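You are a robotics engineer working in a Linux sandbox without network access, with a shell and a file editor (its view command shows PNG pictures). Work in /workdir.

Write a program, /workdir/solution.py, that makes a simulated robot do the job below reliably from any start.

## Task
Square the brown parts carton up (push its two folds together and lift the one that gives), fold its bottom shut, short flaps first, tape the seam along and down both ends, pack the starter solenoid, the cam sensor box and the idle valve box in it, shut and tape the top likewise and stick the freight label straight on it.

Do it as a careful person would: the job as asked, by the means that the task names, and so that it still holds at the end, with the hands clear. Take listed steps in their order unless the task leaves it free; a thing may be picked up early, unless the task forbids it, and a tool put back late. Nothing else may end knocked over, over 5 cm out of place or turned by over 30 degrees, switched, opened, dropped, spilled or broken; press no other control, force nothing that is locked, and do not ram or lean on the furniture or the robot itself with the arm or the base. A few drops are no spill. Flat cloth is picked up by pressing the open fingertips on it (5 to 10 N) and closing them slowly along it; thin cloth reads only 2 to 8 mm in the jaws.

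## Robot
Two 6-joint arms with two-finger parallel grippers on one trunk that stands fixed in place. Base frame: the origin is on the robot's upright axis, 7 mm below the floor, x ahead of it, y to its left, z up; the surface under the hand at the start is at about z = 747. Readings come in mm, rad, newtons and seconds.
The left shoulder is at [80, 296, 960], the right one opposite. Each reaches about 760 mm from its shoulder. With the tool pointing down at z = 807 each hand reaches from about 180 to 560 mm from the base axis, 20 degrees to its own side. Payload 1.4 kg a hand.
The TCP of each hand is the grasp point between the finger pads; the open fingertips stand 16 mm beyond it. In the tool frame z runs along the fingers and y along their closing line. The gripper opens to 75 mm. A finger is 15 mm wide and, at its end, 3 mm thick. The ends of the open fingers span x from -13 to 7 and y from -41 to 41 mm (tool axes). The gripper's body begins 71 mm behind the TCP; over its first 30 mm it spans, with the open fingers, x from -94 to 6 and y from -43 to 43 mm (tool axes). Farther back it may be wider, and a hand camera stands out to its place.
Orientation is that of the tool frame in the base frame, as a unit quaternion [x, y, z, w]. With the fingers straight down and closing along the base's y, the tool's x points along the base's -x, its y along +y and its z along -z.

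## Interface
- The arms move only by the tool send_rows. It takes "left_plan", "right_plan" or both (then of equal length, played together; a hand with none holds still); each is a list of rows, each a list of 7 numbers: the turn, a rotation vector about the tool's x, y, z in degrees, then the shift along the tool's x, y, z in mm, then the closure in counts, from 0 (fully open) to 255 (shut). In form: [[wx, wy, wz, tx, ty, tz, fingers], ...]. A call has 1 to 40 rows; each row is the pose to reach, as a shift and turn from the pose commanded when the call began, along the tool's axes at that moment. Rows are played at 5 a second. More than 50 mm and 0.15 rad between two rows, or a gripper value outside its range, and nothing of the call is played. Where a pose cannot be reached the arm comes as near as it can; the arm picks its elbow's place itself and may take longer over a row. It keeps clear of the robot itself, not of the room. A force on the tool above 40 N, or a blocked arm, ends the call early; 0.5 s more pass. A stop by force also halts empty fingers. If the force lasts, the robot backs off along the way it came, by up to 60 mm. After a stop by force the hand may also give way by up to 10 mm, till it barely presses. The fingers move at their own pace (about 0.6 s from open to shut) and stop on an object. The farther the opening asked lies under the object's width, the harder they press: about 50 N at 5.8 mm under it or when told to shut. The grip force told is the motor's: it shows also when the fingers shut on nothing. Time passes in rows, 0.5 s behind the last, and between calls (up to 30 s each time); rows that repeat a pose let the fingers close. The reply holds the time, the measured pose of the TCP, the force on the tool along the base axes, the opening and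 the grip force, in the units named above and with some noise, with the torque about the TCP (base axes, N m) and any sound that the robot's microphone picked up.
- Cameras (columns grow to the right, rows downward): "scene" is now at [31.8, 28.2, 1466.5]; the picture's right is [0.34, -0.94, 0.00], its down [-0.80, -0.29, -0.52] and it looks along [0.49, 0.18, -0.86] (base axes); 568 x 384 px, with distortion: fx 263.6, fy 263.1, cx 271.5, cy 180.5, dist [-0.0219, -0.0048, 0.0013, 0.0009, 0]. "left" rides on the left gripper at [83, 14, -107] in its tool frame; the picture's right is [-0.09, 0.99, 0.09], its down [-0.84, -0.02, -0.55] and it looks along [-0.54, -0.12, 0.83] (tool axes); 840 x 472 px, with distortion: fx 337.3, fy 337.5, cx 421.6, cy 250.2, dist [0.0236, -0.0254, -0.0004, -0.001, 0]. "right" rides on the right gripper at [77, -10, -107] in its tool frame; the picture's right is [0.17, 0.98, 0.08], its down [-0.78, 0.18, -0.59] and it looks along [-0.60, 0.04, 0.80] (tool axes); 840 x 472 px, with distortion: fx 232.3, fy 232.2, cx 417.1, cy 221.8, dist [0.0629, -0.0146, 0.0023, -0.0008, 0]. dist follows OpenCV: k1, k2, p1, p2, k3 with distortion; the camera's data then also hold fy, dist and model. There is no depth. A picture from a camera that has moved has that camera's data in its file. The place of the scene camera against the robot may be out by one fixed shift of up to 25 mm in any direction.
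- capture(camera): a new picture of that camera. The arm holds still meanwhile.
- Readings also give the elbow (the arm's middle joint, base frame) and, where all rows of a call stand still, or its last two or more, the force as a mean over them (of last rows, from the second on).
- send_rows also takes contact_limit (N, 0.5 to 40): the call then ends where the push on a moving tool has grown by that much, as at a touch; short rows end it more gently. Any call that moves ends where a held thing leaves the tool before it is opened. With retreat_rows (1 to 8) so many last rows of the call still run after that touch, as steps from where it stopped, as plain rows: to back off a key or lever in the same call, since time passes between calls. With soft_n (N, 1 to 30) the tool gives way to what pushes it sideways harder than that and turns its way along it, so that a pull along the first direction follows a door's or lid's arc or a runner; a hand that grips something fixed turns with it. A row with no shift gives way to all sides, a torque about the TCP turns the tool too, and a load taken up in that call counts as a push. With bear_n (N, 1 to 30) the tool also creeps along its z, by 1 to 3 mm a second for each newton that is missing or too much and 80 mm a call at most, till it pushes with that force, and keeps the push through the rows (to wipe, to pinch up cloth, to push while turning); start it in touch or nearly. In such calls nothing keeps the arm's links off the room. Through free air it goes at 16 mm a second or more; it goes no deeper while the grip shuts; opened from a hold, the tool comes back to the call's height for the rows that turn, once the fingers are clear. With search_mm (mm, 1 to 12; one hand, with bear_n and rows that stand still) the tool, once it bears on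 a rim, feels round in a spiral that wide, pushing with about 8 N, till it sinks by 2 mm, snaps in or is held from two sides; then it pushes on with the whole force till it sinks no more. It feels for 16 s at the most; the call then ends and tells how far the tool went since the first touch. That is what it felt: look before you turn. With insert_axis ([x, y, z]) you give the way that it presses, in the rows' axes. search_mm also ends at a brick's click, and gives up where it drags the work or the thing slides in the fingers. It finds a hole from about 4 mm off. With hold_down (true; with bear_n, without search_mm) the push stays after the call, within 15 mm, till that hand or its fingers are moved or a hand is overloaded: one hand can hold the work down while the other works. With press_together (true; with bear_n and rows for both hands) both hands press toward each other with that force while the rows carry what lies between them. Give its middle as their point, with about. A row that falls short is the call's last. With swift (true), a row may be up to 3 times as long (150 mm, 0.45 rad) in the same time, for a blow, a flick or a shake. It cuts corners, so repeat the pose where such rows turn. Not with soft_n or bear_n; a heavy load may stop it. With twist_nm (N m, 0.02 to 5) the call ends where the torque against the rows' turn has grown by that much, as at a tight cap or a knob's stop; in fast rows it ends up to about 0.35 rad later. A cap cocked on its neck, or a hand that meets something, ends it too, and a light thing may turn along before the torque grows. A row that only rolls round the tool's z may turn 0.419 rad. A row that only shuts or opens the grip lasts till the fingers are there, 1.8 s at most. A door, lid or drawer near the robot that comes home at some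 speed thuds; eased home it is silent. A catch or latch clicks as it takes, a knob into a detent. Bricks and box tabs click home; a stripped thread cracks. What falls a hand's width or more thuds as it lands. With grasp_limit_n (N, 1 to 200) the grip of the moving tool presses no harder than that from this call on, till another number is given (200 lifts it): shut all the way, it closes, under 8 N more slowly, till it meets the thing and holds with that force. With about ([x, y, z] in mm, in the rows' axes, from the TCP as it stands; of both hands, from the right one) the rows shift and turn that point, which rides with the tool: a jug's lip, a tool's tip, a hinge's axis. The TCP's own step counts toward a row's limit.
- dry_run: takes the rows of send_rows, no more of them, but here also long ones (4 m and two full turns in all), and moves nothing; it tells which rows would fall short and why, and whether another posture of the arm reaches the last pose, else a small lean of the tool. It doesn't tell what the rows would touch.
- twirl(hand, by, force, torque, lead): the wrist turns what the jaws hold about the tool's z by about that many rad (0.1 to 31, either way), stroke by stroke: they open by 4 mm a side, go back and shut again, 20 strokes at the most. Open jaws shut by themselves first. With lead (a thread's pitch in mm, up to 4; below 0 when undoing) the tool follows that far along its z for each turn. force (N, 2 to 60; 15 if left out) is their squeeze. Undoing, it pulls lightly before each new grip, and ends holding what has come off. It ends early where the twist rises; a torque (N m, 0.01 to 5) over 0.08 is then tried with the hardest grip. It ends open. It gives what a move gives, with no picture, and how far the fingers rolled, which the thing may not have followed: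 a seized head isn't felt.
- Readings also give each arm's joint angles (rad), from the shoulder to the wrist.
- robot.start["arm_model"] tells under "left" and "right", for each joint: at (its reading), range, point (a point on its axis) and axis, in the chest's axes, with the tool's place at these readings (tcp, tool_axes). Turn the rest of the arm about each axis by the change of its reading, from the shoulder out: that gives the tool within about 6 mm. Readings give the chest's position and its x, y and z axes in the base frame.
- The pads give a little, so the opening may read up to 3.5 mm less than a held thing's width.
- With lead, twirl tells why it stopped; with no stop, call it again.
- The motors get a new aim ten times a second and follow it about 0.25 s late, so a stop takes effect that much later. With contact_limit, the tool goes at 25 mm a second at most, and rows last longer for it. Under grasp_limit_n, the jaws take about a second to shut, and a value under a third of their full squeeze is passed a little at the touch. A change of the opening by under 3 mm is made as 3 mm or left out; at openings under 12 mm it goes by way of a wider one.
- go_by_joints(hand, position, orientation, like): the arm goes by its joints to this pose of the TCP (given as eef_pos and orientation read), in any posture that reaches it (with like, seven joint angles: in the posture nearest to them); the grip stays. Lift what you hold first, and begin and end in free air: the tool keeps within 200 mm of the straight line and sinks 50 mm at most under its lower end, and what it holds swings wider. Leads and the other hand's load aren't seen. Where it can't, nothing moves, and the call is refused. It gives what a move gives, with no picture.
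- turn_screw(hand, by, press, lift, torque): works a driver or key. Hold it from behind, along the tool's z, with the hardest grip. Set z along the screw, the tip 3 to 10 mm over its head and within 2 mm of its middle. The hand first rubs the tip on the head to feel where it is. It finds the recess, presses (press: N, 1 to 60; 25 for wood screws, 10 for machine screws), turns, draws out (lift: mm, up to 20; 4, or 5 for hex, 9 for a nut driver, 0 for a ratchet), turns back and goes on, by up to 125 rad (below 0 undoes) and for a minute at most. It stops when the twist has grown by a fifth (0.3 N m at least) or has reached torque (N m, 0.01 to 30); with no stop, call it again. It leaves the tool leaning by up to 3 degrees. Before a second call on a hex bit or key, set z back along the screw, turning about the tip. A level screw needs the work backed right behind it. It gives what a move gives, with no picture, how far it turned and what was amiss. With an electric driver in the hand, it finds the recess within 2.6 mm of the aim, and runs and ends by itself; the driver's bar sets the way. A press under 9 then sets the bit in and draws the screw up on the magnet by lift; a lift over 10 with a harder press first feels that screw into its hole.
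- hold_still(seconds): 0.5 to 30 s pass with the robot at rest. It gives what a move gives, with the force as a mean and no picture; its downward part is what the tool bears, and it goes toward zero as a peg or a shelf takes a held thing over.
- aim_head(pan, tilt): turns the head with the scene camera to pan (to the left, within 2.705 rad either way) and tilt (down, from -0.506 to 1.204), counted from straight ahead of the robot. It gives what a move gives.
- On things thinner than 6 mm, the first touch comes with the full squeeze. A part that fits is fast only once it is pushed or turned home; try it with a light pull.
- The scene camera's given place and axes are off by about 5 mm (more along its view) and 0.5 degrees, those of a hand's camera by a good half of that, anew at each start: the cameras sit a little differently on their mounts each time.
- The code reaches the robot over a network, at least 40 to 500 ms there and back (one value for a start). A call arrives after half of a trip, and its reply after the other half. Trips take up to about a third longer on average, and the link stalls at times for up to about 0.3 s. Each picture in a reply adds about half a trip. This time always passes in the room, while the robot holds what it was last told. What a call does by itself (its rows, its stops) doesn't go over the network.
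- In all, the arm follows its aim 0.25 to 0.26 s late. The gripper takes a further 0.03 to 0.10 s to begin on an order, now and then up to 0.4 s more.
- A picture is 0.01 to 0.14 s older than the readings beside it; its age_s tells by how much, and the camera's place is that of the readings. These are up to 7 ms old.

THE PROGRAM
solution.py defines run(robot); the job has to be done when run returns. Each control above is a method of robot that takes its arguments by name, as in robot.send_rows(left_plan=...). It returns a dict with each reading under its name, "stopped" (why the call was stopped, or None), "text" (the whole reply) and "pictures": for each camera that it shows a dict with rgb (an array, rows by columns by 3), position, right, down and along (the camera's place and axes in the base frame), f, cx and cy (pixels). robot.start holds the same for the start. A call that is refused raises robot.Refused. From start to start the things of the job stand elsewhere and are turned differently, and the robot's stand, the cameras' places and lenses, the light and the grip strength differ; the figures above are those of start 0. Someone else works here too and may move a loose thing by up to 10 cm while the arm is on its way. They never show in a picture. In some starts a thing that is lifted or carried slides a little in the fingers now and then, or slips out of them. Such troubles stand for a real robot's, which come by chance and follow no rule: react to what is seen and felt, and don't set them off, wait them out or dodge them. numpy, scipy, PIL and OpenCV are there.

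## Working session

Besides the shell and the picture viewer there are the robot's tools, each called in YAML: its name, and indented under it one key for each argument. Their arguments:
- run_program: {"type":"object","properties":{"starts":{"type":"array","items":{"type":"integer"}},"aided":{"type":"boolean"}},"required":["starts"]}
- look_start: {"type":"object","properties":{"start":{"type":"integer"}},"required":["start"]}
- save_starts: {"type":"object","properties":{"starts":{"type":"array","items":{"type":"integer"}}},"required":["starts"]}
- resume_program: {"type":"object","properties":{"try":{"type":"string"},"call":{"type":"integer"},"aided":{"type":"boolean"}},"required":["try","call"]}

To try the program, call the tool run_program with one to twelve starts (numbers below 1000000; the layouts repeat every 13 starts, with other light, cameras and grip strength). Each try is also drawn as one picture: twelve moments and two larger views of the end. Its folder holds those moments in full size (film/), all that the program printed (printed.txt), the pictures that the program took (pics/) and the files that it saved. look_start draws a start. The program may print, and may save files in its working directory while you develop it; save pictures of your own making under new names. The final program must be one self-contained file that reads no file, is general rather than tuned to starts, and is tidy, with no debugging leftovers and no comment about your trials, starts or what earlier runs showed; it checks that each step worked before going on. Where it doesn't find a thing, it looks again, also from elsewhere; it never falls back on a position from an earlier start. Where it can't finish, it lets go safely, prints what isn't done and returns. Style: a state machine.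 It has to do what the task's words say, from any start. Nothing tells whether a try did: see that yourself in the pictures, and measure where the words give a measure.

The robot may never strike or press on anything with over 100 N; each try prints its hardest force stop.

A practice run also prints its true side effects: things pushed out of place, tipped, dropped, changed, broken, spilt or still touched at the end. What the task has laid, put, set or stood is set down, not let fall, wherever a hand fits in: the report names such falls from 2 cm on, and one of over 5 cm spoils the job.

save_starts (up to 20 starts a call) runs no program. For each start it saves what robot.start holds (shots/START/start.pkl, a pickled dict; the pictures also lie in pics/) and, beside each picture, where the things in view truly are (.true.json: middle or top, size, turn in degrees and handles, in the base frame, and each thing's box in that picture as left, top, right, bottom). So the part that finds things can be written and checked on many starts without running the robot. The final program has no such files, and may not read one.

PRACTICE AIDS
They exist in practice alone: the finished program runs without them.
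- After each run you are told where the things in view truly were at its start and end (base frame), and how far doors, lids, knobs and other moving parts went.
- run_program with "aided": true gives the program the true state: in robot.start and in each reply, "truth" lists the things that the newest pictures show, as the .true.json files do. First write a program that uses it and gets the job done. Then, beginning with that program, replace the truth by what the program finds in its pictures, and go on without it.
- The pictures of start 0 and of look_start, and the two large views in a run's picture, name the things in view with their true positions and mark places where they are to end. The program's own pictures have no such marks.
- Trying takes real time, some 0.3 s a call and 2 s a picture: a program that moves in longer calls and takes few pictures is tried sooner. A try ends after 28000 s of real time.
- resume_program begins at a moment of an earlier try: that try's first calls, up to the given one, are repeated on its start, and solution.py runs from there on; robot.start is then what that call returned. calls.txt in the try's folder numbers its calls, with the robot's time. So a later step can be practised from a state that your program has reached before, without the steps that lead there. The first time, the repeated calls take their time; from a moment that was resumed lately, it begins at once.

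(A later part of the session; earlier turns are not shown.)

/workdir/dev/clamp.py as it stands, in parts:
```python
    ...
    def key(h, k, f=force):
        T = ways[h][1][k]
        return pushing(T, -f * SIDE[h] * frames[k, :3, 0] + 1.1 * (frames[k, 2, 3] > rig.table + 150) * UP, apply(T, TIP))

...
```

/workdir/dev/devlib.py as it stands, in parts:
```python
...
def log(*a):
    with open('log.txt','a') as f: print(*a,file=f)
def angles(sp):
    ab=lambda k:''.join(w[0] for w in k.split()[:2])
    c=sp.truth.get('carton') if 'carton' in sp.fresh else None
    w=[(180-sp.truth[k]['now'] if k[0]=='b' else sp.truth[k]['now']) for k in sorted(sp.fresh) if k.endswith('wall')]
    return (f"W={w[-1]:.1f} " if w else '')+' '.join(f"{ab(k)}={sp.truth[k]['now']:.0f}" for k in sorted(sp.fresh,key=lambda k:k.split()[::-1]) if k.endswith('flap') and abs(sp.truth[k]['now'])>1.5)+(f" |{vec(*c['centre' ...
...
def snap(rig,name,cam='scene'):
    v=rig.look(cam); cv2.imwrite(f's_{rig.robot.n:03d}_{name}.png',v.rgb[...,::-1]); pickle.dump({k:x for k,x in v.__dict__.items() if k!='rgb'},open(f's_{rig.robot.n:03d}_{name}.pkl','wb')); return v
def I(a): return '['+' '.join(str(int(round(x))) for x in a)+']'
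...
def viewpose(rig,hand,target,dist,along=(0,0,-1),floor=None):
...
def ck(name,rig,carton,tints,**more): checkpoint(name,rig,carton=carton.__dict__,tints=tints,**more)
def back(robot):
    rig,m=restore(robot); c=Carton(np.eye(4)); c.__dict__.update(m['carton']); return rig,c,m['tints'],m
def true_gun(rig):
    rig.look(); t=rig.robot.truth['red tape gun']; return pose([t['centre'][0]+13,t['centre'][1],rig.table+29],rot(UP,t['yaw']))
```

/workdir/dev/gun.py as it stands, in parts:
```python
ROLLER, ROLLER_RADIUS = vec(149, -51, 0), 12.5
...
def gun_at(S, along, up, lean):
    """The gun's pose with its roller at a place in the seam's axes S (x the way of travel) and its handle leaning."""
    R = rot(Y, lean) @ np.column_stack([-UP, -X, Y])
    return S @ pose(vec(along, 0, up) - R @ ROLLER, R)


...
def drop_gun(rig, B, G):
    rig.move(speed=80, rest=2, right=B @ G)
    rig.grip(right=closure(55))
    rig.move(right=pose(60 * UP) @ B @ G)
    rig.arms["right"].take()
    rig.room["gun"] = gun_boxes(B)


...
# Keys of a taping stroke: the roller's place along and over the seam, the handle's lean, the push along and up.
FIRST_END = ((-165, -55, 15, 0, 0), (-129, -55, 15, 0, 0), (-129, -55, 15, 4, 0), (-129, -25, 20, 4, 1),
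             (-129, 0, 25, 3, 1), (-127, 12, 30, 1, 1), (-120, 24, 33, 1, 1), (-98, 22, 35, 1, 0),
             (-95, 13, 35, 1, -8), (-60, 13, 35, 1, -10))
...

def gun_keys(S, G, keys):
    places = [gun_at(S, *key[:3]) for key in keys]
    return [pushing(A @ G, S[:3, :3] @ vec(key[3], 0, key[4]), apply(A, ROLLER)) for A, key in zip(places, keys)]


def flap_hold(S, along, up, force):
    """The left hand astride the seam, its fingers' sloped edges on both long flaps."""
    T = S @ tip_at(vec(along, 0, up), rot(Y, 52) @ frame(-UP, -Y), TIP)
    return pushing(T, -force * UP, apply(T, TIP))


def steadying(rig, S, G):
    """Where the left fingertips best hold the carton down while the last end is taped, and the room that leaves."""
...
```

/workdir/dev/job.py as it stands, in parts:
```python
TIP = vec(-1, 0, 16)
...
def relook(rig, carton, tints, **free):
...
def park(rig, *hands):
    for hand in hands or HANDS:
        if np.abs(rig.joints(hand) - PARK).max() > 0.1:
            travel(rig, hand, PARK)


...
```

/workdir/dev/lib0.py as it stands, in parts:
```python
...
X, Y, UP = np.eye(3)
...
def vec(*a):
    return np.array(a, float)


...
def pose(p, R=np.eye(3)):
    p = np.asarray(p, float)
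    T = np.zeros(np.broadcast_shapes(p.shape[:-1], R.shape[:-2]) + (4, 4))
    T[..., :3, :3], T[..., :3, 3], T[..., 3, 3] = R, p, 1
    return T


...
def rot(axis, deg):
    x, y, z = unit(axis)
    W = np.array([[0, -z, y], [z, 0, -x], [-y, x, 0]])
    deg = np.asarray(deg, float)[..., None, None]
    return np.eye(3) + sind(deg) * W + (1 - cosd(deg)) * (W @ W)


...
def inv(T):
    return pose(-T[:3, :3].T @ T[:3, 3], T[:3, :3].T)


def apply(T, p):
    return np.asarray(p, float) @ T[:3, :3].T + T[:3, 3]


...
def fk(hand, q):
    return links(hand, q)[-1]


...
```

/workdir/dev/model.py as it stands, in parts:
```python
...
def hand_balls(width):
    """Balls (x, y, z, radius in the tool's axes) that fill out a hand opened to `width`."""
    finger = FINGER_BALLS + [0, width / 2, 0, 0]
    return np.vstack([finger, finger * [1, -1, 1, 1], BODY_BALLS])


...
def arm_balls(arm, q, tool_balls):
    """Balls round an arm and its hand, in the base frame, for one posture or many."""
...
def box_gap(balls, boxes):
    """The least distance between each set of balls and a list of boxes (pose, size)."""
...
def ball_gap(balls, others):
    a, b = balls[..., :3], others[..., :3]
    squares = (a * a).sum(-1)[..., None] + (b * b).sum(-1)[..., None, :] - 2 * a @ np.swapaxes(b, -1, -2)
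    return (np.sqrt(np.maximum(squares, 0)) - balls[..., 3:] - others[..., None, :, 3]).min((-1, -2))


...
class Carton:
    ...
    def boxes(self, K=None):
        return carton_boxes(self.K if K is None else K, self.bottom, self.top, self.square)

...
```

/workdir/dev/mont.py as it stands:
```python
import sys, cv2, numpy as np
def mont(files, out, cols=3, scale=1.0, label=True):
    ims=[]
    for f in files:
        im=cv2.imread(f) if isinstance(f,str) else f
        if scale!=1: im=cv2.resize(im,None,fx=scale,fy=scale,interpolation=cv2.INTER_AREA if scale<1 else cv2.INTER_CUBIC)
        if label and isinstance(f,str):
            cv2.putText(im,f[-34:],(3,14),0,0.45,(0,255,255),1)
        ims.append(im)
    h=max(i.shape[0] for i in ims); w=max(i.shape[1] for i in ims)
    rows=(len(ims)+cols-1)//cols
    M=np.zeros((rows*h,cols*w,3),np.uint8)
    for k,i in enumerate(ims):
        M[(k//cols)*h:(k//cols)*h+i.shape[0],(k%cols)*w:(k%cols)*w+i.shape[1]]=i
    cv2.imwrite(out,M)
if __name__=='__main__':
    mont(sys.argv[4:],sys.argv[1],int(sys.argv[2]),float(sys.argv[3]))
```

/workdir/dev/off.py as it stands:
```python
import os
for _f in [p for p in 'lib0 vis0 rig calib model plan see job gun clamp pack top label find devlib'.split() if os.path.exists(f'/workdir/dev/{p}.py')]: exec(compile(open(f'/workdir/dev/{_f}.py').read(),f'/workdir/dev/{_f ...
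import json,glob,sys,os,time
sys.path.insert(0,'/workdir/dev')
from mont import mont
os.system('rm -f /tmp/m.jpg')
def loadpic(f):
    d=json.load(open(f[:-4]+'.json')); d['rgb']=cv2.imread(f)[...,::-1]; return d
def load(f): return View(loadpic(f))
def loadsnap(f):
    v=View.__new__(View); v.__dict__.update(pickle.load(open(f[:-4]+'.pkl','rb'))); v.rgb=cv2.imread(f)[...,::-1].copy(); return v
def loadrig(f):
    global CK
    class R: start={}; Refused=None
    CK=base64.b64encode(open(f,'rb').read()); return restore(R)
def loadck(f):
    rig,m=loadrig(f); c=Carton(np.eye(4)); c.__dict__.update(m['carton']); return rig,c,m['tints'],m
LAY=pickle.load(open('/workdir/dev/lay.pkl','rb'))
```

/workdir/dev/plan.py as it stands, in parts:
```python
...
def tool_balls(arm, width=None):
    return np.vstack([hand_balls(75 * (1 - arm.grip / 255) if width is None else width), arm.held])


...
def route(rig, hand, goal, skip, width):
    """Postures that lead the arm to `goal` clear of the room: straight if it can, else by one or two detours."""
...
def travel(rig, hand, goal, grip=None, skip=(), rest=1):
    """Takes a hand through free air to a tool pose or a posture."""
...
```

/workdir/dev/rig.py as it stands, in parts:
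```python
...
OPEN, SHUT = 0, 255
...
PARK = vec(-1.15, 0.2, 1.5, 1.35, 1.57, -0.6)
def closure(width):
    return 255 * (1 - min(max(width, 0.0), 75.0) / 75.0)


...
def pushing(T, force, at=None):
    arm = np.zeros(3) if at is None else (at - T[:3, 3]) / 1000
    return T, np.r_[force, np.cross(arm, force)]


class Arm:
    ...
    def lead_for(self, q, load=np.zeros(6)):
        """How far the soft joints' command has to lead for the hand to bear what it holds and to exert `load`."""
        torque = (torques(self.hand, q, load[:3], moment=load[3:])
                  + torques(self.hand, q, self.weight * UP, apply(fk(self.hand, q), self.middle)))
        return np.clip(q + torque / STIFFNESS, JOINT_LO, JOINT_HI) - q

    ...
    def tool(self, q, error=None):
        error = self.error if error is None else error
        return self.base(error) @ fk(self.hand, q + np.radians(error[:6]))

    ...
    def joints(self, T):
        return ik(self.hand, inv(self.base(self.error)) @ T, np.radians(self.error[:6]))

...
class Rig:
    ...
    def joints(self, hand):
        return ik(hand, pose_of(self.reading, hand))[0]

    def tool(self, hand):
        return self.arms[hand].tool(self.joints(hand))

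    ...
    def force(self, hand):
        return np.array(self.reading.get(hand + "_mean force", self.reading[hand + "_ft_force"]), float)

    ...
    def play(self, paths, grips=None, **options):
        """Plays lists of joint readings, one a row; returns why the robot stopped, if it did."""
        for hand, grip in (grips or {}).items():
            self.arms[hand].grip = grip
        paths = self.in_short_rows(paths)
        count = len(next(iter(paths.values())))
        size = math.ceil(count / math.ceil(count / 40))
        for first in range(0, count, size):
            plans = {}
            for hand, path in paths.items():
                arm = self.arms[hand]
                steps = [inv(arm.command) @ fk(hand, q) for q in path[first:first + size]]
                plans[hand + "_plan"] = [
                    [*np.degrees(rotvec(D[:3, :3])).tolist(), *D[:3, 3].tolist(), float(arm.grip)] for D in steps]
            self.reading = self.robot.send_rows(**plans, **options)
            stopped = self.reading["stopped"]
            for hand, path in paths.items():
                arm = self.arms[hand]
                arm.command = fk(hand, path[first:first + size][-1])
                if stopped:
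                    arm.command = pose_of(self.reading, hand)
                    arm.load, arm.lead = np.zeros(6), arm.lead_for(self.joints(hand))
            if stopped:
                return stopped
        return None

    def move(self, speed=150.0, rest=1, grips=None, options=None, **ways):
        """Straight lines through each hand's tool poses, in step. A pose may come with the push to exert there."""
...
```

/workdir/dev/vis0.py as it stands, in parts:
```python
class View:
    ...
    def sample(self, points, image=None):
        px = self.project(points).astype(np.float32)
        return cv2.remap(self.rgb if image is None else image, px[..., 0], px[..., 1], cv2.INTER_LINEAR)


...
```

```bash
cd /workdir; cat > /tmp/s2.py <<'E'
exec(open('/workdir/dev/off.py').read())
rig,c,tints,m=loadck('runs/049_start8/ck_steady.pkl'); S,T,G=m['S'],m['T'],m['G']
qr=rig.arms['right'].joints(gun_at(S,98,6,42)@G)[0]
rig.joints=lambda h: PARK if h=='left' else qr
L=rig.arms['left']; goal=L.joints(pose(35*UP)@T)[0]
way=route(rig,'left',goal,(),0); print(np.round(way,2).tolist())
q=np.concatenate([np.linspace(a,b,9)[1:] for a,b in zip([PARK]+way,way)])
O=arm_balls(rig.arms['right'],qr,tool_balls(rig.arms['right']))
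for x in q:
    b=arm_balls(L,x,hand_balls(0)); print(I(apply(inv(S)@L.tool(x),TIP)),round(float(box_gap(b,c.boxes()))),round(float(ball_gap(b,O))),{k:round(float(box_gap(b,v))) for k,v in rig.room.items() if v and box_gap(b,v)<40 and k!='carton'}, I([b[:,0].max()]), I(b[np.argmax(b[:,0]+b[:,3])]))
E
python3 /tmp/s2.py; ls runs/049_start8/film; python3 dev/mont.py /tmp/m.jpg 2 1.3 runs/049_start8/s_216_t.png runs/049_start8/s_235_c.png
```

```text
[[0.45, 0.97, 0.81, 0.75, 0.68, 0.12]]
[587 -470 63] 475 315 {} [326] [326 601 1090 17]
[481 -492 57] 461 307 {} [417] [411 559 1091 17]
[368 -484 52] 443 288 {} [498] [498 517 1075 10]
[257 -444 49] 384 259 {} [564] [564 427 1072 10]
[158 -373 45] 293 223 {} [610] [610 341 1057 10]
[80 -276 42] 194 175 {} [631] [631 220 1048 10]
[29 -159 39] 84 123 {} [623] [601 161 1122 40]
[10 -30 35] 33 38 {} [586] [577 46 1104 40]
00_0s.png
01_32s.png
02_78s.png
03_102s.png
04_134s.png
05_206s.png
06_262s.png
07_333s.png
08_380s.png
09_442s.png
10_482s.png
11_483s.png
```

View /tmp/m.jpg

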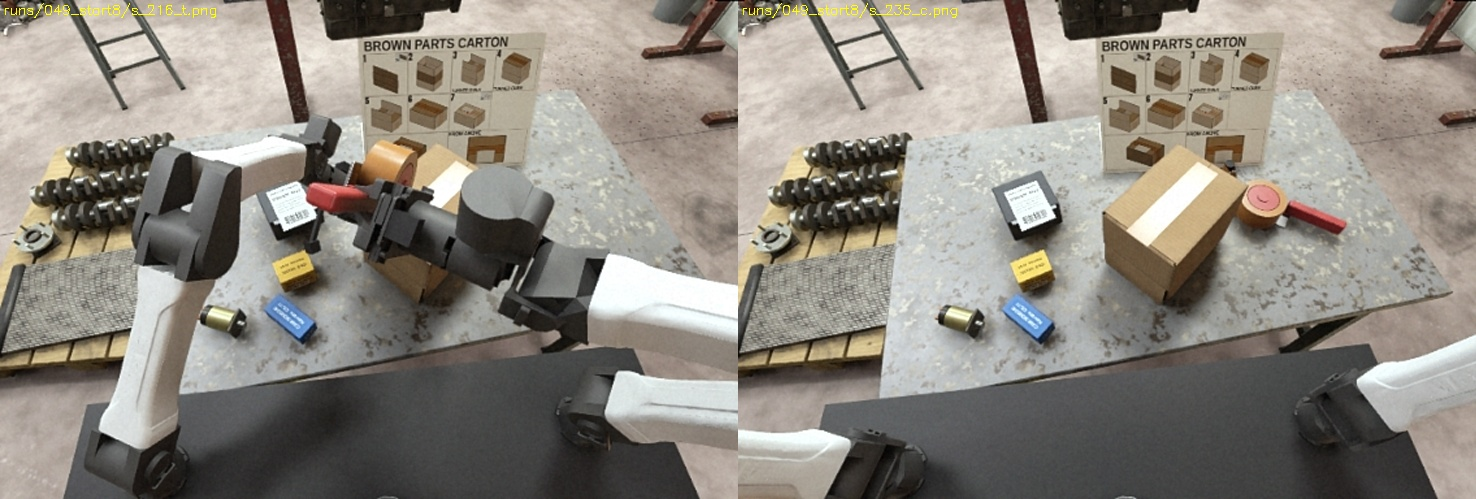

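```bash
cd /workdir; cat runs/039*/log.txt | cut -c1-110; python3 dev/mont.py /tmp/m.jpg 2 0.9 runs/049_start8/s_197_held.png runs/036_start8/s_*_held.png runs/036_start8/s_23[01]_hold.png
```

```text
233 in [-157 30 -95] lean 12 ax [-2 7] F [-1 0 0] L [44 -4 4] W=89.6 bb=90 fb=90 lb=90 rb=90 |[ 543 -112  864]
NOTE 234 ['heard: rip']
235 (-129, -55, 15, 4) [-130 -3 -53] lean 15 ax [0 0] F [-4 1 0] L [44 -4 4] W=89.6 bb=90 fb=90 lb=90 rb=90 |[
NOTE 236 ['heard: rip']
237 (-129, 0, 25, 3, 1) [-102 -13 9] lean 22 ax [-3 -3] F [0 -1 0] L [44 -4 4] W=89.6 bb=90 fb=90 lb=90 rb=90 
239 (-120, 24, 33, 1, 1) [-110 -9 33] lean 31 ax [-1 -2] F [0 1 0] L [44 -4 4] W=89.6 bb=90 fb=90 lb=90 rb=90 
241 (-95, 22, 35, 1, 0) [-84 -3 22] lean 33 ax [-1 -1] F [0 0 0] L [44 -4 4] W=89.6 bb=90 fb=90 lb=90 rb=90 |[
NOTE 242 ['heard: rip']
243 (-92, 13, 35, 1, -8) [-82 0 6] lean 33 ax [-1 1] F [0 1 8] L [44 -4 4] W=89.6 bb=90 fb=90 lb=90 rb=90 |[ 5
NOTE 245 ['heard: rip, rip']
246 (-45, 13, 35, 1, -10) [-39 2 6] lean 34 ax [0 1] F [-1 0 8] L [44 -4 4] W=89.6 bb=90 fb=90 lb=90 rb=90 |[ 
checkpoint mid 247
```

View /tmp/m.jpg

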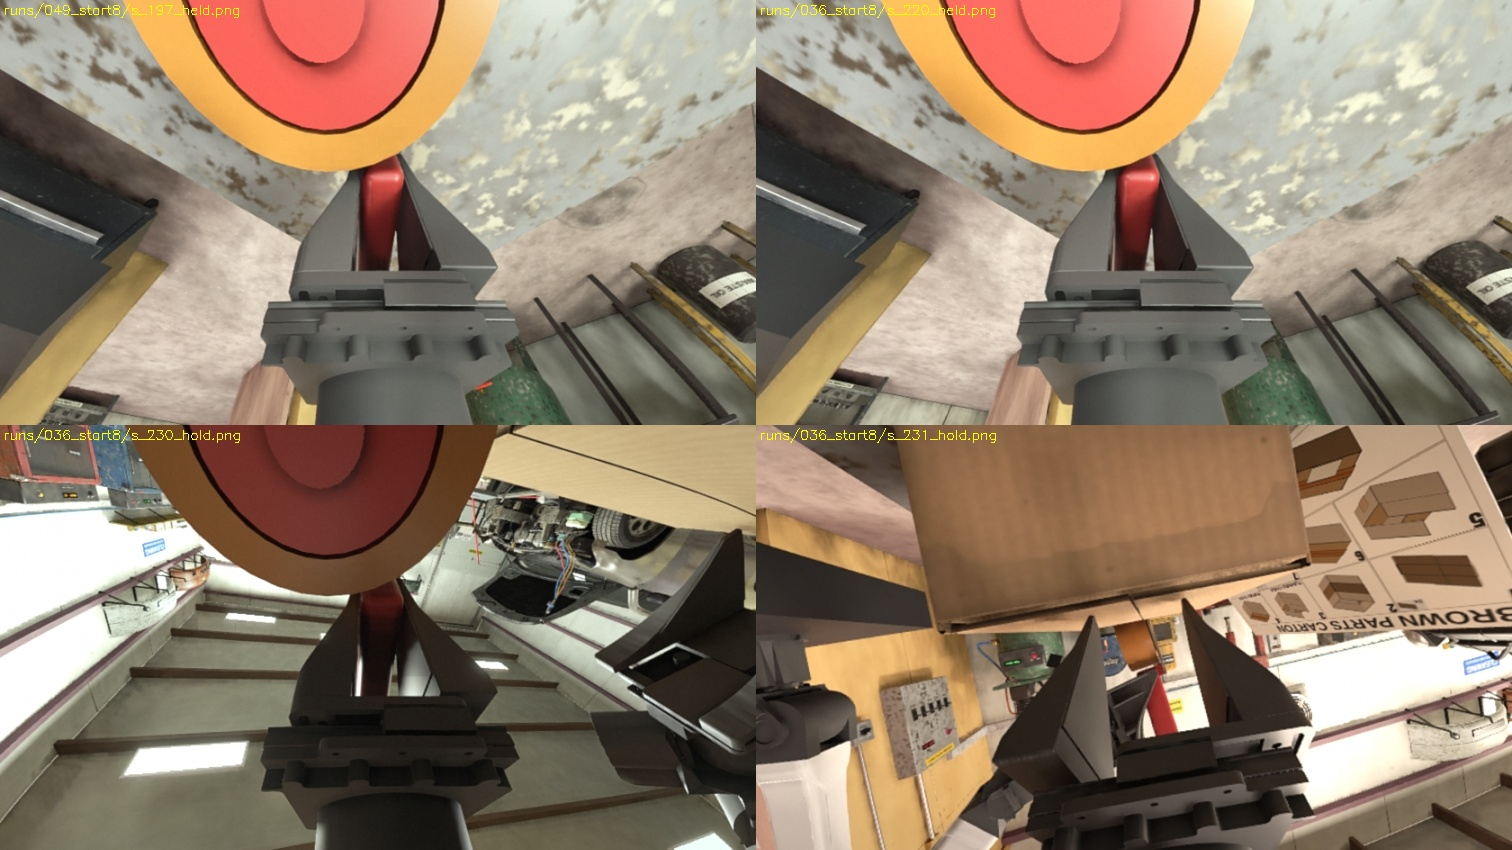

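```bash
cd /workdir; ls runs/*/s_*gun*.png runs/*/s_*wall*.png 2>/dev/null | tr '\n' ' '
```

```text
runs/035_start8/s_194_gun.png runs/036_start8/s_215_gun.png runs/040_start8/s_264_wall.png runs/040_start8/s_271_wall.png runs/041_start8/s_272_wall.png runs/041_start8/s_277_wall.png 
```

```bash
cd /workdir; cat >> dev/devlib.py <<'E'
def setarm(rig,h,key,grip=None):
    T,load=key; a=rig.arms[h]; q=a.joints(T)[0]; a.lead=a.lead_for(q,load); a.load=load; a.command=fk(h,q+a.lead)
    if grip is not None: a.grip=grip
E
cat > dev/e29.py <<'E'
def main(robot):
    rig,c,tints,m=back(robot); A=true_gun(rig); log(A); rig.room['carton']=c.boxes(pose([451,-156,865],rot(UP,133)))
    for k,(p,d,dist) in enumerate((([110,-30,0],(0,0,-1),230),([20,-10,0],(0,0,-1),230),([100,-30,0],A[:3,:3]@vec(0,.6,-.8),240))):
        try: travel(rig,'right',viewpose(rig,'right',apply(A,p),dist,d),OPEN,rest=3); snap(rig,'g','right')
        except Exception as e: log(k,repr(e))
E
./b dev/e29.py runs/049_start8/ck_taped.pkl
```

```text
call 235
fake: [[   0.6   -0.8    0.   531. ]
 [   0.8    0.6    0.  -428. ]
 [   0.     0.     1.   763.4]
 [   0.     0.     0.     1. ]] 8.4 s
```

resume_program:
  try: "049_start8"
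  call: 235
  aided: true

```text
start 8: the program ran to its end; ended at 493 s after 7 calls; force stops 1, the hardest at 40 N; side effects: none; picture: runs/050_start8/film.png
truly, at the start (base frame, mm): brown parts carton middle [378.0, -123.0, 734.0], turned -96.0 degrees; starter solenoid middle [320.0, 281.0, 756.0], turned 68.0 degrees; brown parts carton inside top [334.0, -118.0, 816.0], turned -96.0 degrees; cam sensor box middle [309.0, 148.0, 752.0], turned 46.0 degrees; idle valve box middle [412.0, 137.0, 757.0], turned 110.0 degrees; freight label middle [549.0, 137.0, 808.0], turned -69.0 degrees; brown parts carton left wall middle [382.0, -88.0, 741.0], turned to 2.0 degrees (shut 90.0, open 0.0); brown parts carton front bottom flap middle [287.0, -113.0, 734.0], turned to 0.0 degrees (shut 90.0, open 0.0); brown parts carton left bottom flap middle [295.0, -79.0, 741.0], turned to 0.0 degrees (shut 90.0, open 0.0); brown parts carton back wall middle [362.0, -282.0, 744.0], turned to 178.0 degrees (shut 90.0, open 0.0); brown parts carton front top flap middle [469.0, -132.0, 734.0], turned to 0.0 degrees (shut 90.0, open 0.0); brown parts carton left top flap middle [469.0, -97.0, 741.0], turned to 0.0 degrees (shut 90.0, open 0.0); brown parts carton back bottom flap middle [271.0, -272.0, 744.0], turned to 0.0 degrees (shut 90.0, open 0.0); brown parts carton back top flap middle [453.0, -291.0, 744.0], turned to 0.0 degrees (shut 90.0, open 0.0); label feeder middle [574.0, 146.0, 770.0], turned -69.0 degrees; red tape gun middle [470.0, -464.0, 761.0], turned -20.0 degrees
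truly, at the end (base frame, mm): brown parts carton middle [511.0, -101.0, 864.0], turned 133.0 degrees; starter solenoid middle [320.0, 281.0, 756.0], turned 68.0 degrees; brown parts carton inside top [451.0, -156.0, 909.0], turned 133.0 degrees; cam sensor box middle [309.0, 148.0, 752.0], turned 46.0 degrees; idle valve box middle [412.0, 138.0, 757.0], turned 109.0 degrees; freight label middle [550.0, 137.0, 808.0], turned -69.0 degrees; brown parts carton left wall middle [530.0, -242.0, 864.0], turned to 89.9 degrees (shut 90.0, open 0.0); brown parts carton left bottom flap middle [502.0, -212.0, 911.0], turned to 90.0 degrees (shut 90.0, open 0.0); brown parts carton left top flap middle [529.0, -241.0, 777.0], turned to 1.2 degrees (shut 90.0, open 0.0); brown parts carton back bottom flap middle [420.0, -184.0, 914.0], turned to 90.3 degrees (shut 90.0, open 0.0); brown parts carton front bottom flap middle [481.0, -128.0, 914.0], turned to 90.3 degrees (shut 90.0, open 0.0); red tape gun middle [518.0, -428.0, 761.0], turned 55.0 degrees; leaflet middle [776.0, -247.0, 865.0], turned -92.0 degrees; brown parts carton back wall middle [390.0, -211.0, 864.0], turned to 90.1 degrees (shut 90.0, open 0.0); brown parts carton back top flap middle [391.0, -210.0, 773.0], turned to 1.7 degrees (shut 90.0, open 0.0); brown parts carton right bottom flap middle [399.0, -100.0, 911.0], turned to 90.0 degrees (shut 90.0, open 0.0)
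truly, parts that move: brown parts carton left wall turns from 90 (shut) to 0 (open) degrees: 2 at the start, 2 to 89.9 on the way, 89.9 at the end; brown parts carton front bottom flap turns from 90 (shut) to 0 (open) degrees: 0 at the start, 0 to 90.3 on the way, 90.3 at the end; brown parts carton left bottom flap turns from 90 (shut) to 0 (open) degrees: 0 at the start, 0 to 90.7 on the way, 90 at the end; brown parts carton back wall turns from 90 (shut) to 0 (open) degrees: 178 at the start, 90.1 to 178 on the way, 90.1 at the end; brown parts carton front top flap turns from 90 (shut) to 0 (open) degrees: 0 at the start, -1.1 to 1.2 on the way, -0.8 at the end; brown parts carton left top flap turns from 90 (shut) to 0 (open) degrees: 0 at the start, 0 to 1.2 on the way, 1.2 at the end; brown parts carton back bottom flap turns from 90 (shut) to 0 (open) degrees: 0 at the start, -2.2 to 90.3 on the way, 90.3 at the end; brown parts carton back top flap turns from 90 (shut) to 0 (open) degrees: 0 at the start, 0 to 2.2 on the way, 1.7 at the end
```

```bash
cd /workdir; ./last 2 0.9 | cut -c1-190
```

```text
/workdir/runs/050_start8
[[   0.6   -0.8    0.   531. ]
 [   0.8    0.6    0.  -428. ]
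 [   0.     0.     1.   763.4]
 [   0.     0.     0.     1. ]]
```

View /tmp/m.jpg

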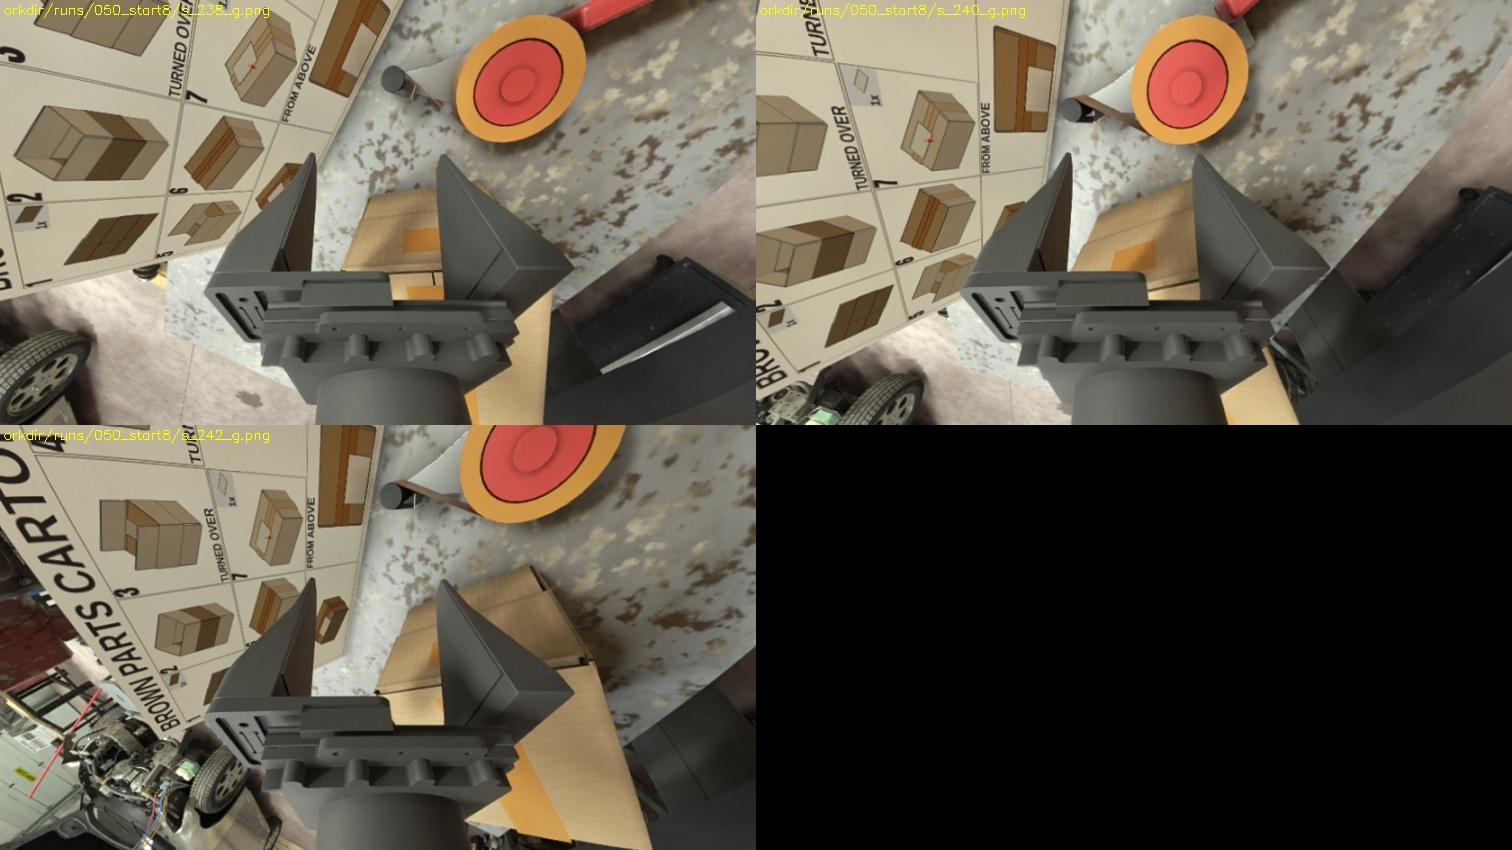

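```bash
cd /workdir; cat > /tmp/s3.py <<'E'
exec(open('/workdir/dev/off.py').read())
A=pose([531,-428,763.4],rot(UP,55)); ims=[]
for f in sorted(glob.glob('runs/050_start8/s_*_g.png')):
    v=loadsnap(f); print(I(apply(inv(A),v.T[:3,3])))
    row=[]
    for z in (25,-24):
        x,y=np.meshgrid(np.arange(-40,190,1/3),np.arange(75,-85,-1/3)); im=v.sample(apply(A,np.dstack([x,y,0*x+z])))[...,::-1].copy()
        P=lambda a,b:(int((a+40)*3),int((75-b)*3))
        cv2.circle(im,P(149,-51),37,(0,255,0),1); cv2.circle(im,P(43.5,10.5),163,(0,255,0),1); cv2.circle(im,P(43.5,10.5),114,(0,255,0),1)
        for a in range(-40,190,20): cv2.line(im,P(a,-85),P(a,-81),(0,255,255)); cv2.putText(im,str(a),P(a-3,-79),0,.35,(0,255,255))
        for b in range(-80,75,20): cv2.line(im,P(190,b),P(186,b),(0,255,255)); cv2.putText(im,str(b),P(176,b),0,.35,(0,255,255))
        row.append(im)
    ims.append(np.hstack(row))
cv2.imwrite('/tmp/m.jpg',np.vstack([ims[0],ims[2]]))
E
python3 /tmp/s3.py
```

```text
[127 -34 318]
[45 -18 293]
[69 -22 309]
```

View /tmp/m.jpg

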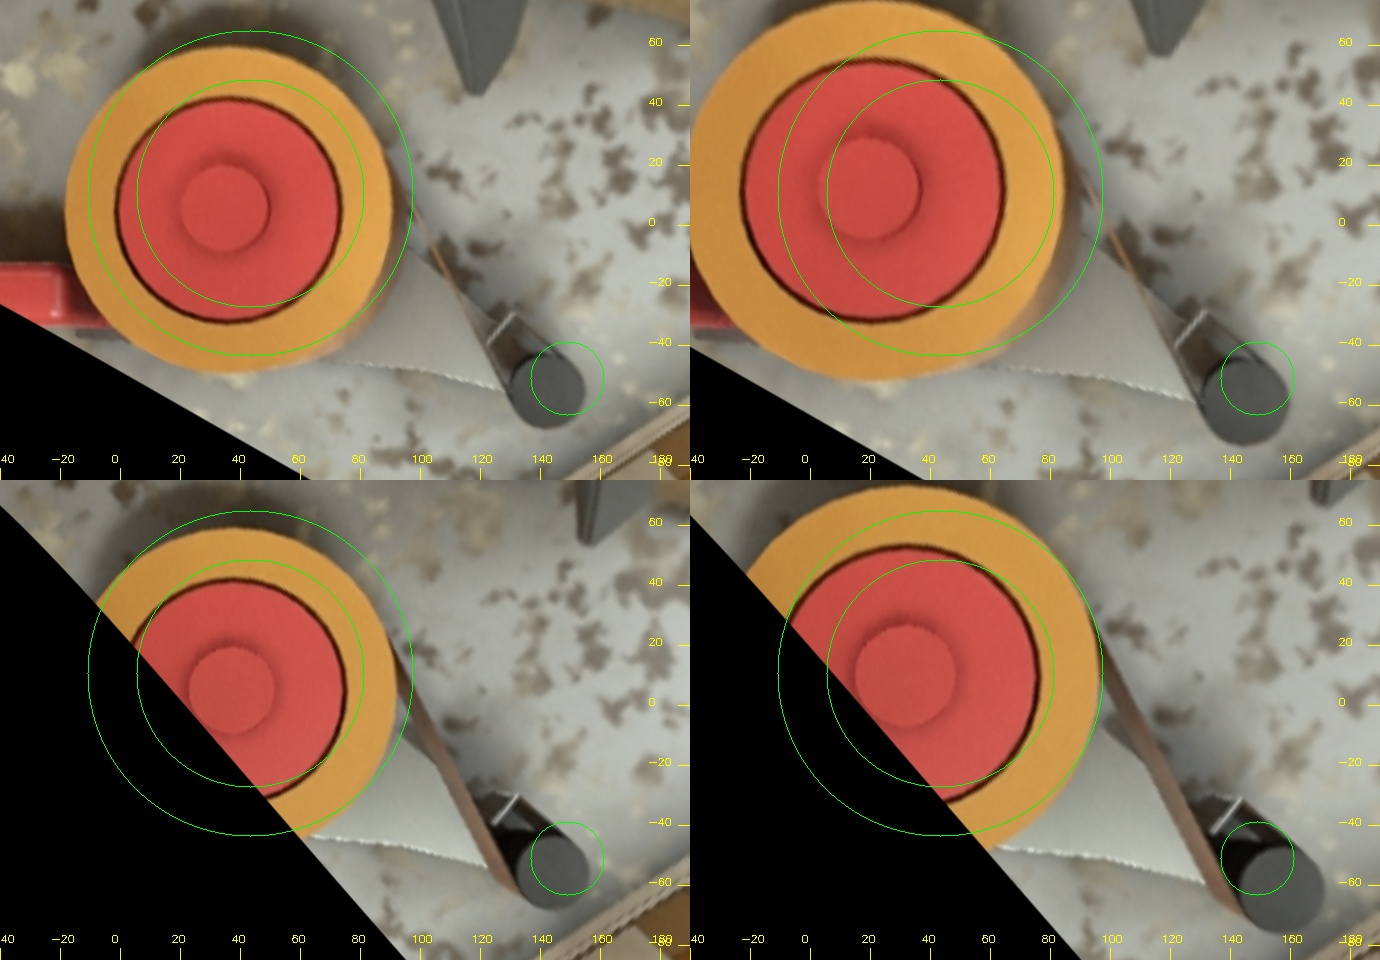

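```bash
cd /workdir; cat > /tmp/s3.py <<'E'
exec(open('/workdir/dev/off.py').read())
S=pose([462,-158,917.4],rot(UP,133)); ims=[]
for f in sorted(glob.glob('runs/050_start8/s_*_g.png'))[:2]:
    v=loadsnap(f)
    y,z=np.meshgrid(np.arange(100,-100,-1/2.5),np.arange(40,-130,-1/2.5)); im=v.sample(apply(S,np.dstack([0*y-117,y,z])))[...,::-1].copy()
    for b in range(-120,40,20): cv2.putText(im,'-- '+str(b),(0,int((40-b)*2.5)+4),0,.4,(0,255,255))
    ims.append(im)
cv2.imwrite('/tmp/m.jpg',np.hstack(ims))
E
python3 /tmp/s3.py
```

```text
(no output)
```

View /tmp/m.jpg

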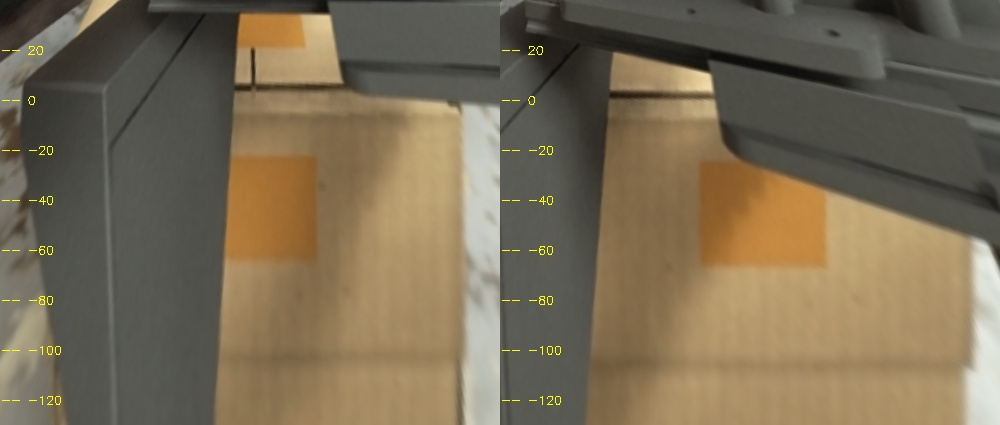

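```bash
cd /workdir; cat > /tmp/s2.py <<'E'
exec(open('/workdir/dev/off.py').read())
rig,c,tints,m=loadck('runs/049_start8/ck_steady.pkl'); S,T,G=m['S'],m['T'],m['G']
L,R=rig.arms['left'],rig.arms['right']
def qs(a,key):
    q=a.joints(key[0])[0]; return q,q+a.lead_for(q,key[1])
for lk,rk in (((45,0,16),(-60,13,35,1,-10)),((90,3,10),(-10,13,35,1,-10)),((92.5,6,7.5),(-10,13,35,1,-10)),((100,15,0),(-10,13,35,1,-10))):
    out=[]
    for ql in qs(L,flap_hold(S,*lk)):
        for qr in qs(R,gun_keys(S,G,[rk])[0]):
            a,b=arm_balls(L,ql,hand_balls(50)),arm_balls(R,qr,hand_balls(22))
            d=np.linalg.norm(a[:,None,:3]-b[None,:,:3],axis=2)-a[:,None,3]-b[None,:,3]; i,j=np.unravel_index(d.argmin(),d.shape)
            out.append((round(d.min()),int(i),int(j)))
    print(lk,rk,'act/act act/cmd cmd/act cmd/cmd',out)
E
python3 /tmp/s2.py; grep -rh "meet the other" runs/*/log.txt | cut -c1-200 | head
```

```text
(45, 0, 16) (-60, 13, 35, 1, -10) act/act act/cmd cmd/act cmd/cmd [(17, 7, 44), (-8, 35, 15), (71, 7, 38), (33, 7, 13)]
(90, 3, 10) (-10, 13, 35, 1, -10) act/act act/cmd cmd/act cmd/cmd [(13, 7, 44), (-12, 42, 13), (41, 7, 38), (10, 7, 17)]
(92.5, 6, 7.5) (-10, 13, 35, 1, -10) act/act act/cmd cmd/act cmd/cmd [(12, 7, 44), (-10, 42, 13), (32, 7, 41), (8, 7, 20)]
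(100, 15, 0) (-10, 13, 35, 1, -10) act/act act/cmd cmd/act cmd/cmd [(12, 7, 44), (-11, 42, 16), (12, 7, 44), (-11, 42, 16)]
NOTE 210 ['left hand out of reach, approached as far as the arm can: row 1 (row 1: the arm would meet the other arm; short by 19.0 mm and 0.07 rad)']
```

```bash
cd /workdir; python3 - <<'E'
s=open('dev/gun.py').read()
a=s.index("FIRST_END ="); b=s.index("def gun_keys")
s=s[:a]+'''FIRST_END = ((-165, -45, 12, 0, 0), (-129, -45, 12, 0, 0), (-129, -45, 12, 4, 0), (-129, -10, 12, 3, 0.5),
             (-129, 12, 15, 1, 0.5), (-122, 20, 22, 0, 0), (-102, 19, 30, 0, 0), (-98, 13, 33, 1, -8),
             (-75, 13, 35, 1, -10))
ALONG_SEAM = ((-45, 13, 35, 1, -9), (90, 13, 45, 1, -9))
LAST_END = ((106, 13, 52, 1, -6), (116, 13, 56, 0.5, -2), (129, 8, 58, 0, -1), (129, -15, 58, -4, -1),
            (129, -55, 58, -4, -1), (129, -55, 58, 0, 0), (165, -45, 55, 0, 0))


'''+s[b:]
open('dev/gun.py','w').write(s)
s=open('dev/rig.py').read()
s=s.replace('''            stopped = self.reading["stopped"]
''','''            stopped = self.reading["stopped"] or "out of reach" in self.reading["text"] and "out of reach"
''')
open('dev/rig.py','w').write(s)
E
cat > dev/e30.py <<'E'
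def main(robot):
    rig,c,tints,m=back(robot); S,G,B2,A=m['S'],m['G'],m['B'],m['A']
    setarm(rig,'right',gun_keys(S,G,[(-165,-55,15,0,0)])[0]); setarm(rig,'left',flap_hold(S,45,0,16),closure(50))
    G0=G; G=pose(7*X)@G
    def rep(tag):
        snap(rig,'t'); A=inv(S)@rig.tool('right')@inv(G)
        log(rig.robot.n,tag,I(apply(A,ROLLER)),'lean',round(math.degrees(math.atan2(-A[0,0],-A[2,0]))),'F',I(rig.force('right')@S[:3,:3]+4.4*UP),'L',I(apply(inv(S)@rig.tool('left'),TIP)),angles(rig.robot))
    rig.move(speed=60,right=gun_keys(S,G,FIRST_END)); rep('first')
    k=gun_keys(S,G,ALONG_SEAM[:1])
    rig.move(speed=80,right=k,left=[flap_hold(S,100,3,10),flap_hold(S,130,12,0),flap_hold(S,155,70,0)]); park(rig,'left'); rep('left')
    rig.move(speed=60,right=gun_keys(S,G,ALONG_SEAM[1:]))
    T,sp=steadying(rig,S,G); log('steady',sp,I(apply(inv(S)@T,TIP)),T[:3,2])
    travel(rig,'left',pose(35*UP)@T,SHUT); rig.move(speed=80,left=[T,pushing(T,-12*UP,apply(T,TIP))]); rep('steady')
    ck('steady',rig,c,tints,A=A,B=B2,G=G,S=S,T=T)
    for ks in (LAST_END[:3],LAST_END[3:4],LAST_END[4:5],[(129,-55,45,-2,0),(129,-55,28,-1,0)],[(160,-45,30,0,0),(180,70,45,0,0)]):
        rig.move(speed=60,rest=2,right=gun_keys(S,G,ks),left=[pushing(T,-12*UP-0.5*k[3]*S[:3,0],apply(T,TIP)) for k in ks]); rep(ks[-1])
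    rig.move(left=[T,pose(35*UP)@T]); park(rig,'left')
    travel(rig,'right',pose(50*UP)@B2@G0); drop_gun(rig,B2,G0); park(rig); relook(rig,c,tints)
    ck('taped',rig,c,tints,A=A,B=B2,G=G,S=S)
E
./b dev/e30.py runs/049_start8/ck_steady.pkl | head -1; cut -c1-150 /tmp/fake/log.txt | grep -E "steady|Fail|Error"
```

```text
call 216
steady 22.228380700941216 [10 -30 0] [ 0.  -0.9 -0.5]
225 steady [423 137 -164] lean 53 F [5 -8 4] L [-7 -82 -106] 
checkpoint steady 225Exception ignored on flushing sys.stdout:
BrokenPipeError: [Errno 32] Broken pipe
```

resume_program:
  try: "049_start8"
  call: 205
  aided: true

```text
start 8: the program ran to its end; ended at 484 s after 27 calls; force stops 0; side effects: none; picture: runs/051_start8/film.png
truly, at the start (base frame, mm): brown parts carton middle [378.0, -123.0, 734.0], turned -96.0 degrees; starter solenoid middle [320.0, 281.0, 756.0], turned 68.0 degrees; brown parts carton inside top [334.0, -118.0, 816.0], turned -96.0 degrees; cam sensor box middle [309.0, 148.0, 752.0], turned 46.0 degrees; idle valve box middle [412.0, 137.0, 757.0], turned 110.0 degrees; freight label middle [549.0, 137.0, 808.0], turned -69.0 degrees; brown parts carton left wall middle [382.0, -88.0, 741.0], turned to 2.0 degrees (shut 90.0, open 0.0); brown parts carton front bottom flap middle [287.0, -113.0, 734.0], turned to 0.0 degrees (shut 90.0, open 0.0); brown parts carton left bottom flap middle [295.0, -79.0, 741.0], turned to 0.0 degrees (shut 90.0, open 0.0); brown parts carton back wall middle [362.0, -282.0, 744.0], turned to 178.0 degrees (shut 90.0, open 0.0); brown parts carton front top flap middle [469.0, -132.0, 734.0], turned to 0.0 degrees (shut 90.0, open 0.0); brown parts carton left top flap middle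 [469.0, -97.0, 741.0], turned to 0.0 degrees (shut 90.0, open 0.0); brown parts carton back bottom flap middle [271.0, -272.0, 744.0], turned to 0.0 degrees (shut 90.0, open 0.0); brown parts carton back top flap middle [453.0, -291.0, 744.0], turned to 0.0 degrees (shut 90.0, open 0.0); label feeder middle [574.0, 146.0, 770.0], turned -69.0 degrees; red tape gun middle [470.0, -464.0, 761.0], turned -20.0 degrees
truly, at the end (base frame, mm): brown parts carton middle [529.0, -44.0, 864.0], turned 146.0 degrees; starter solenoid middle [320.0, 281.0, 756.0], turned 68.0 degrees; brown parts carton inside top [483.0, -112.0, 909.0], turned 146.0 degrees; cam sensor box middle [309.0, 148.0, 752.0], turned 46.0 degrees; idle valve box middle [412.0, 138.0, 757.0], turned 109.0 degrees; freight label middle [549.0, 137.0, 808.0], turned -69.0 degrees; red tape gun middle [438.0, -471.0, 761.0], turned 46.0 degrees
truly, parts that move: brown parts carton left wall turns from 90 (shut) to 0 (open) degrees: 2 at the start, 2 to 89.9 on the way, 89.9 at the end; brown parts carton front bottom flap turns from 90 (shut) to 0 (open) degrees: 0 at the start, 0 to 90.3 on the way, 90.3 at the end; brown parts carton left bottom flap turns from 90 (shut) to 0 (open) degrees: 0 at the start, 0 to 90.7 on the way, 90 at the end; brown parts carton back wall turns from 90 (shut) to 0 (open) degrees: 178 at the start, 90.1 to 178 on the way, 90.1 at the end; brown parts carton front top flap turns from 90 (shut) to 0 (open) degrees: 0 at the start, 0 to 1.2 on the way, 0.9 at the end; brown parts carton left top flap turns from 90 (shut) to 0 (open) degrees: 0 at the start, 0 to 1.2 on the way, 1.2 at the end; brown parts carton back bottom flap turns from 90 (shut) to 0 (open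) degrees: 0 at the start, -2.2 to 90.3 on the way, 90.3 at the end; brown parts carton back top flap turns from 90 (shut) to 0 (open) degrees: 0 at the start, 0 to 0.6 on the way, 0.6 at the end
```

```bash
cd /workdir; ./last | cut -c1-190; d=$(ls -d runs/* | tail -1); ./crop 150 40 450 280 1.3 3 $d/s_*_[tc].png
```

```text
/workdir/runs/051_start8
NOTE 217 ['heard: rip, snap, rip, rip']
218 first [-72 -2 10] lean 34 F [0 0 12] L [42 -1 4] W=89.9 bb=90 fb=90 rb=90 |[529 -43 864] y146 t90
NOTE 219 ['heard: rip']
221 left [-43 -2 11] lean 35 F [-1 0 10] L [678 -421 73] W=89.9 bb=90 fb=90 rb=90 |[529 -43 864] y146 t90
NOTE 222 ['heard: rip, rip, rip']
steady 22.228380700941216 [10 -30 0] [ 0.  -0.9 -0.5]
225 steady [95 -3 11] lean 44 F [0 0 10] L [10 -27 7] W=89.9 bb=90 fb=90 rb=90 |[529 -44 864] y146 t90
checkpoint steady 225
NOTE 226 ['heard: rip']
227 (129, 8, 58, 0, -1) [133 1 2] lean 57 F [0 0 1] L [11 -27 7] W=89.9 bb=90 fb=90 rb=90 |[529 -44 864] y146 t90
229 (129, -15, 58, -4, -1) [122 -5 8] lean 59 F [4 1 4] L [11 -26 7] W=89.9 bb=90 fb=90 rb=90 |[529 -44 864] y146 t90
231 (129, -55, 58, -4, -1) [122 -25 9] lean 62 F [5 0 8] L [11 -26 7] W=89.9 bb=90 fb=90 rb=90 |[529 -44 864] y146 t90
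233 (129, -55, 28, -1, 0) [123 -42 9] lean 32 F [3 0 5] L [11 -27 7] W=89.9 bb=90 fb=90 rb=90 |[529 -44 864] y146 t90
NOTE 234 ['heard: snap']
235 (180, 70, 45, 0, 0) [182 -2 73] lean 45 F [-1 1 -1] L [10 -26 7] W=89.9 bb=90 fb=90 rb=90 |[529 -44 864] y146 t90
seen [497 -112 865] 147 moved [-2 -1 0] 88 [90 90 90 90] [0 0 0 0] 0.69  |[529 -44 864] y146 t90
checkpoint taped 243
```

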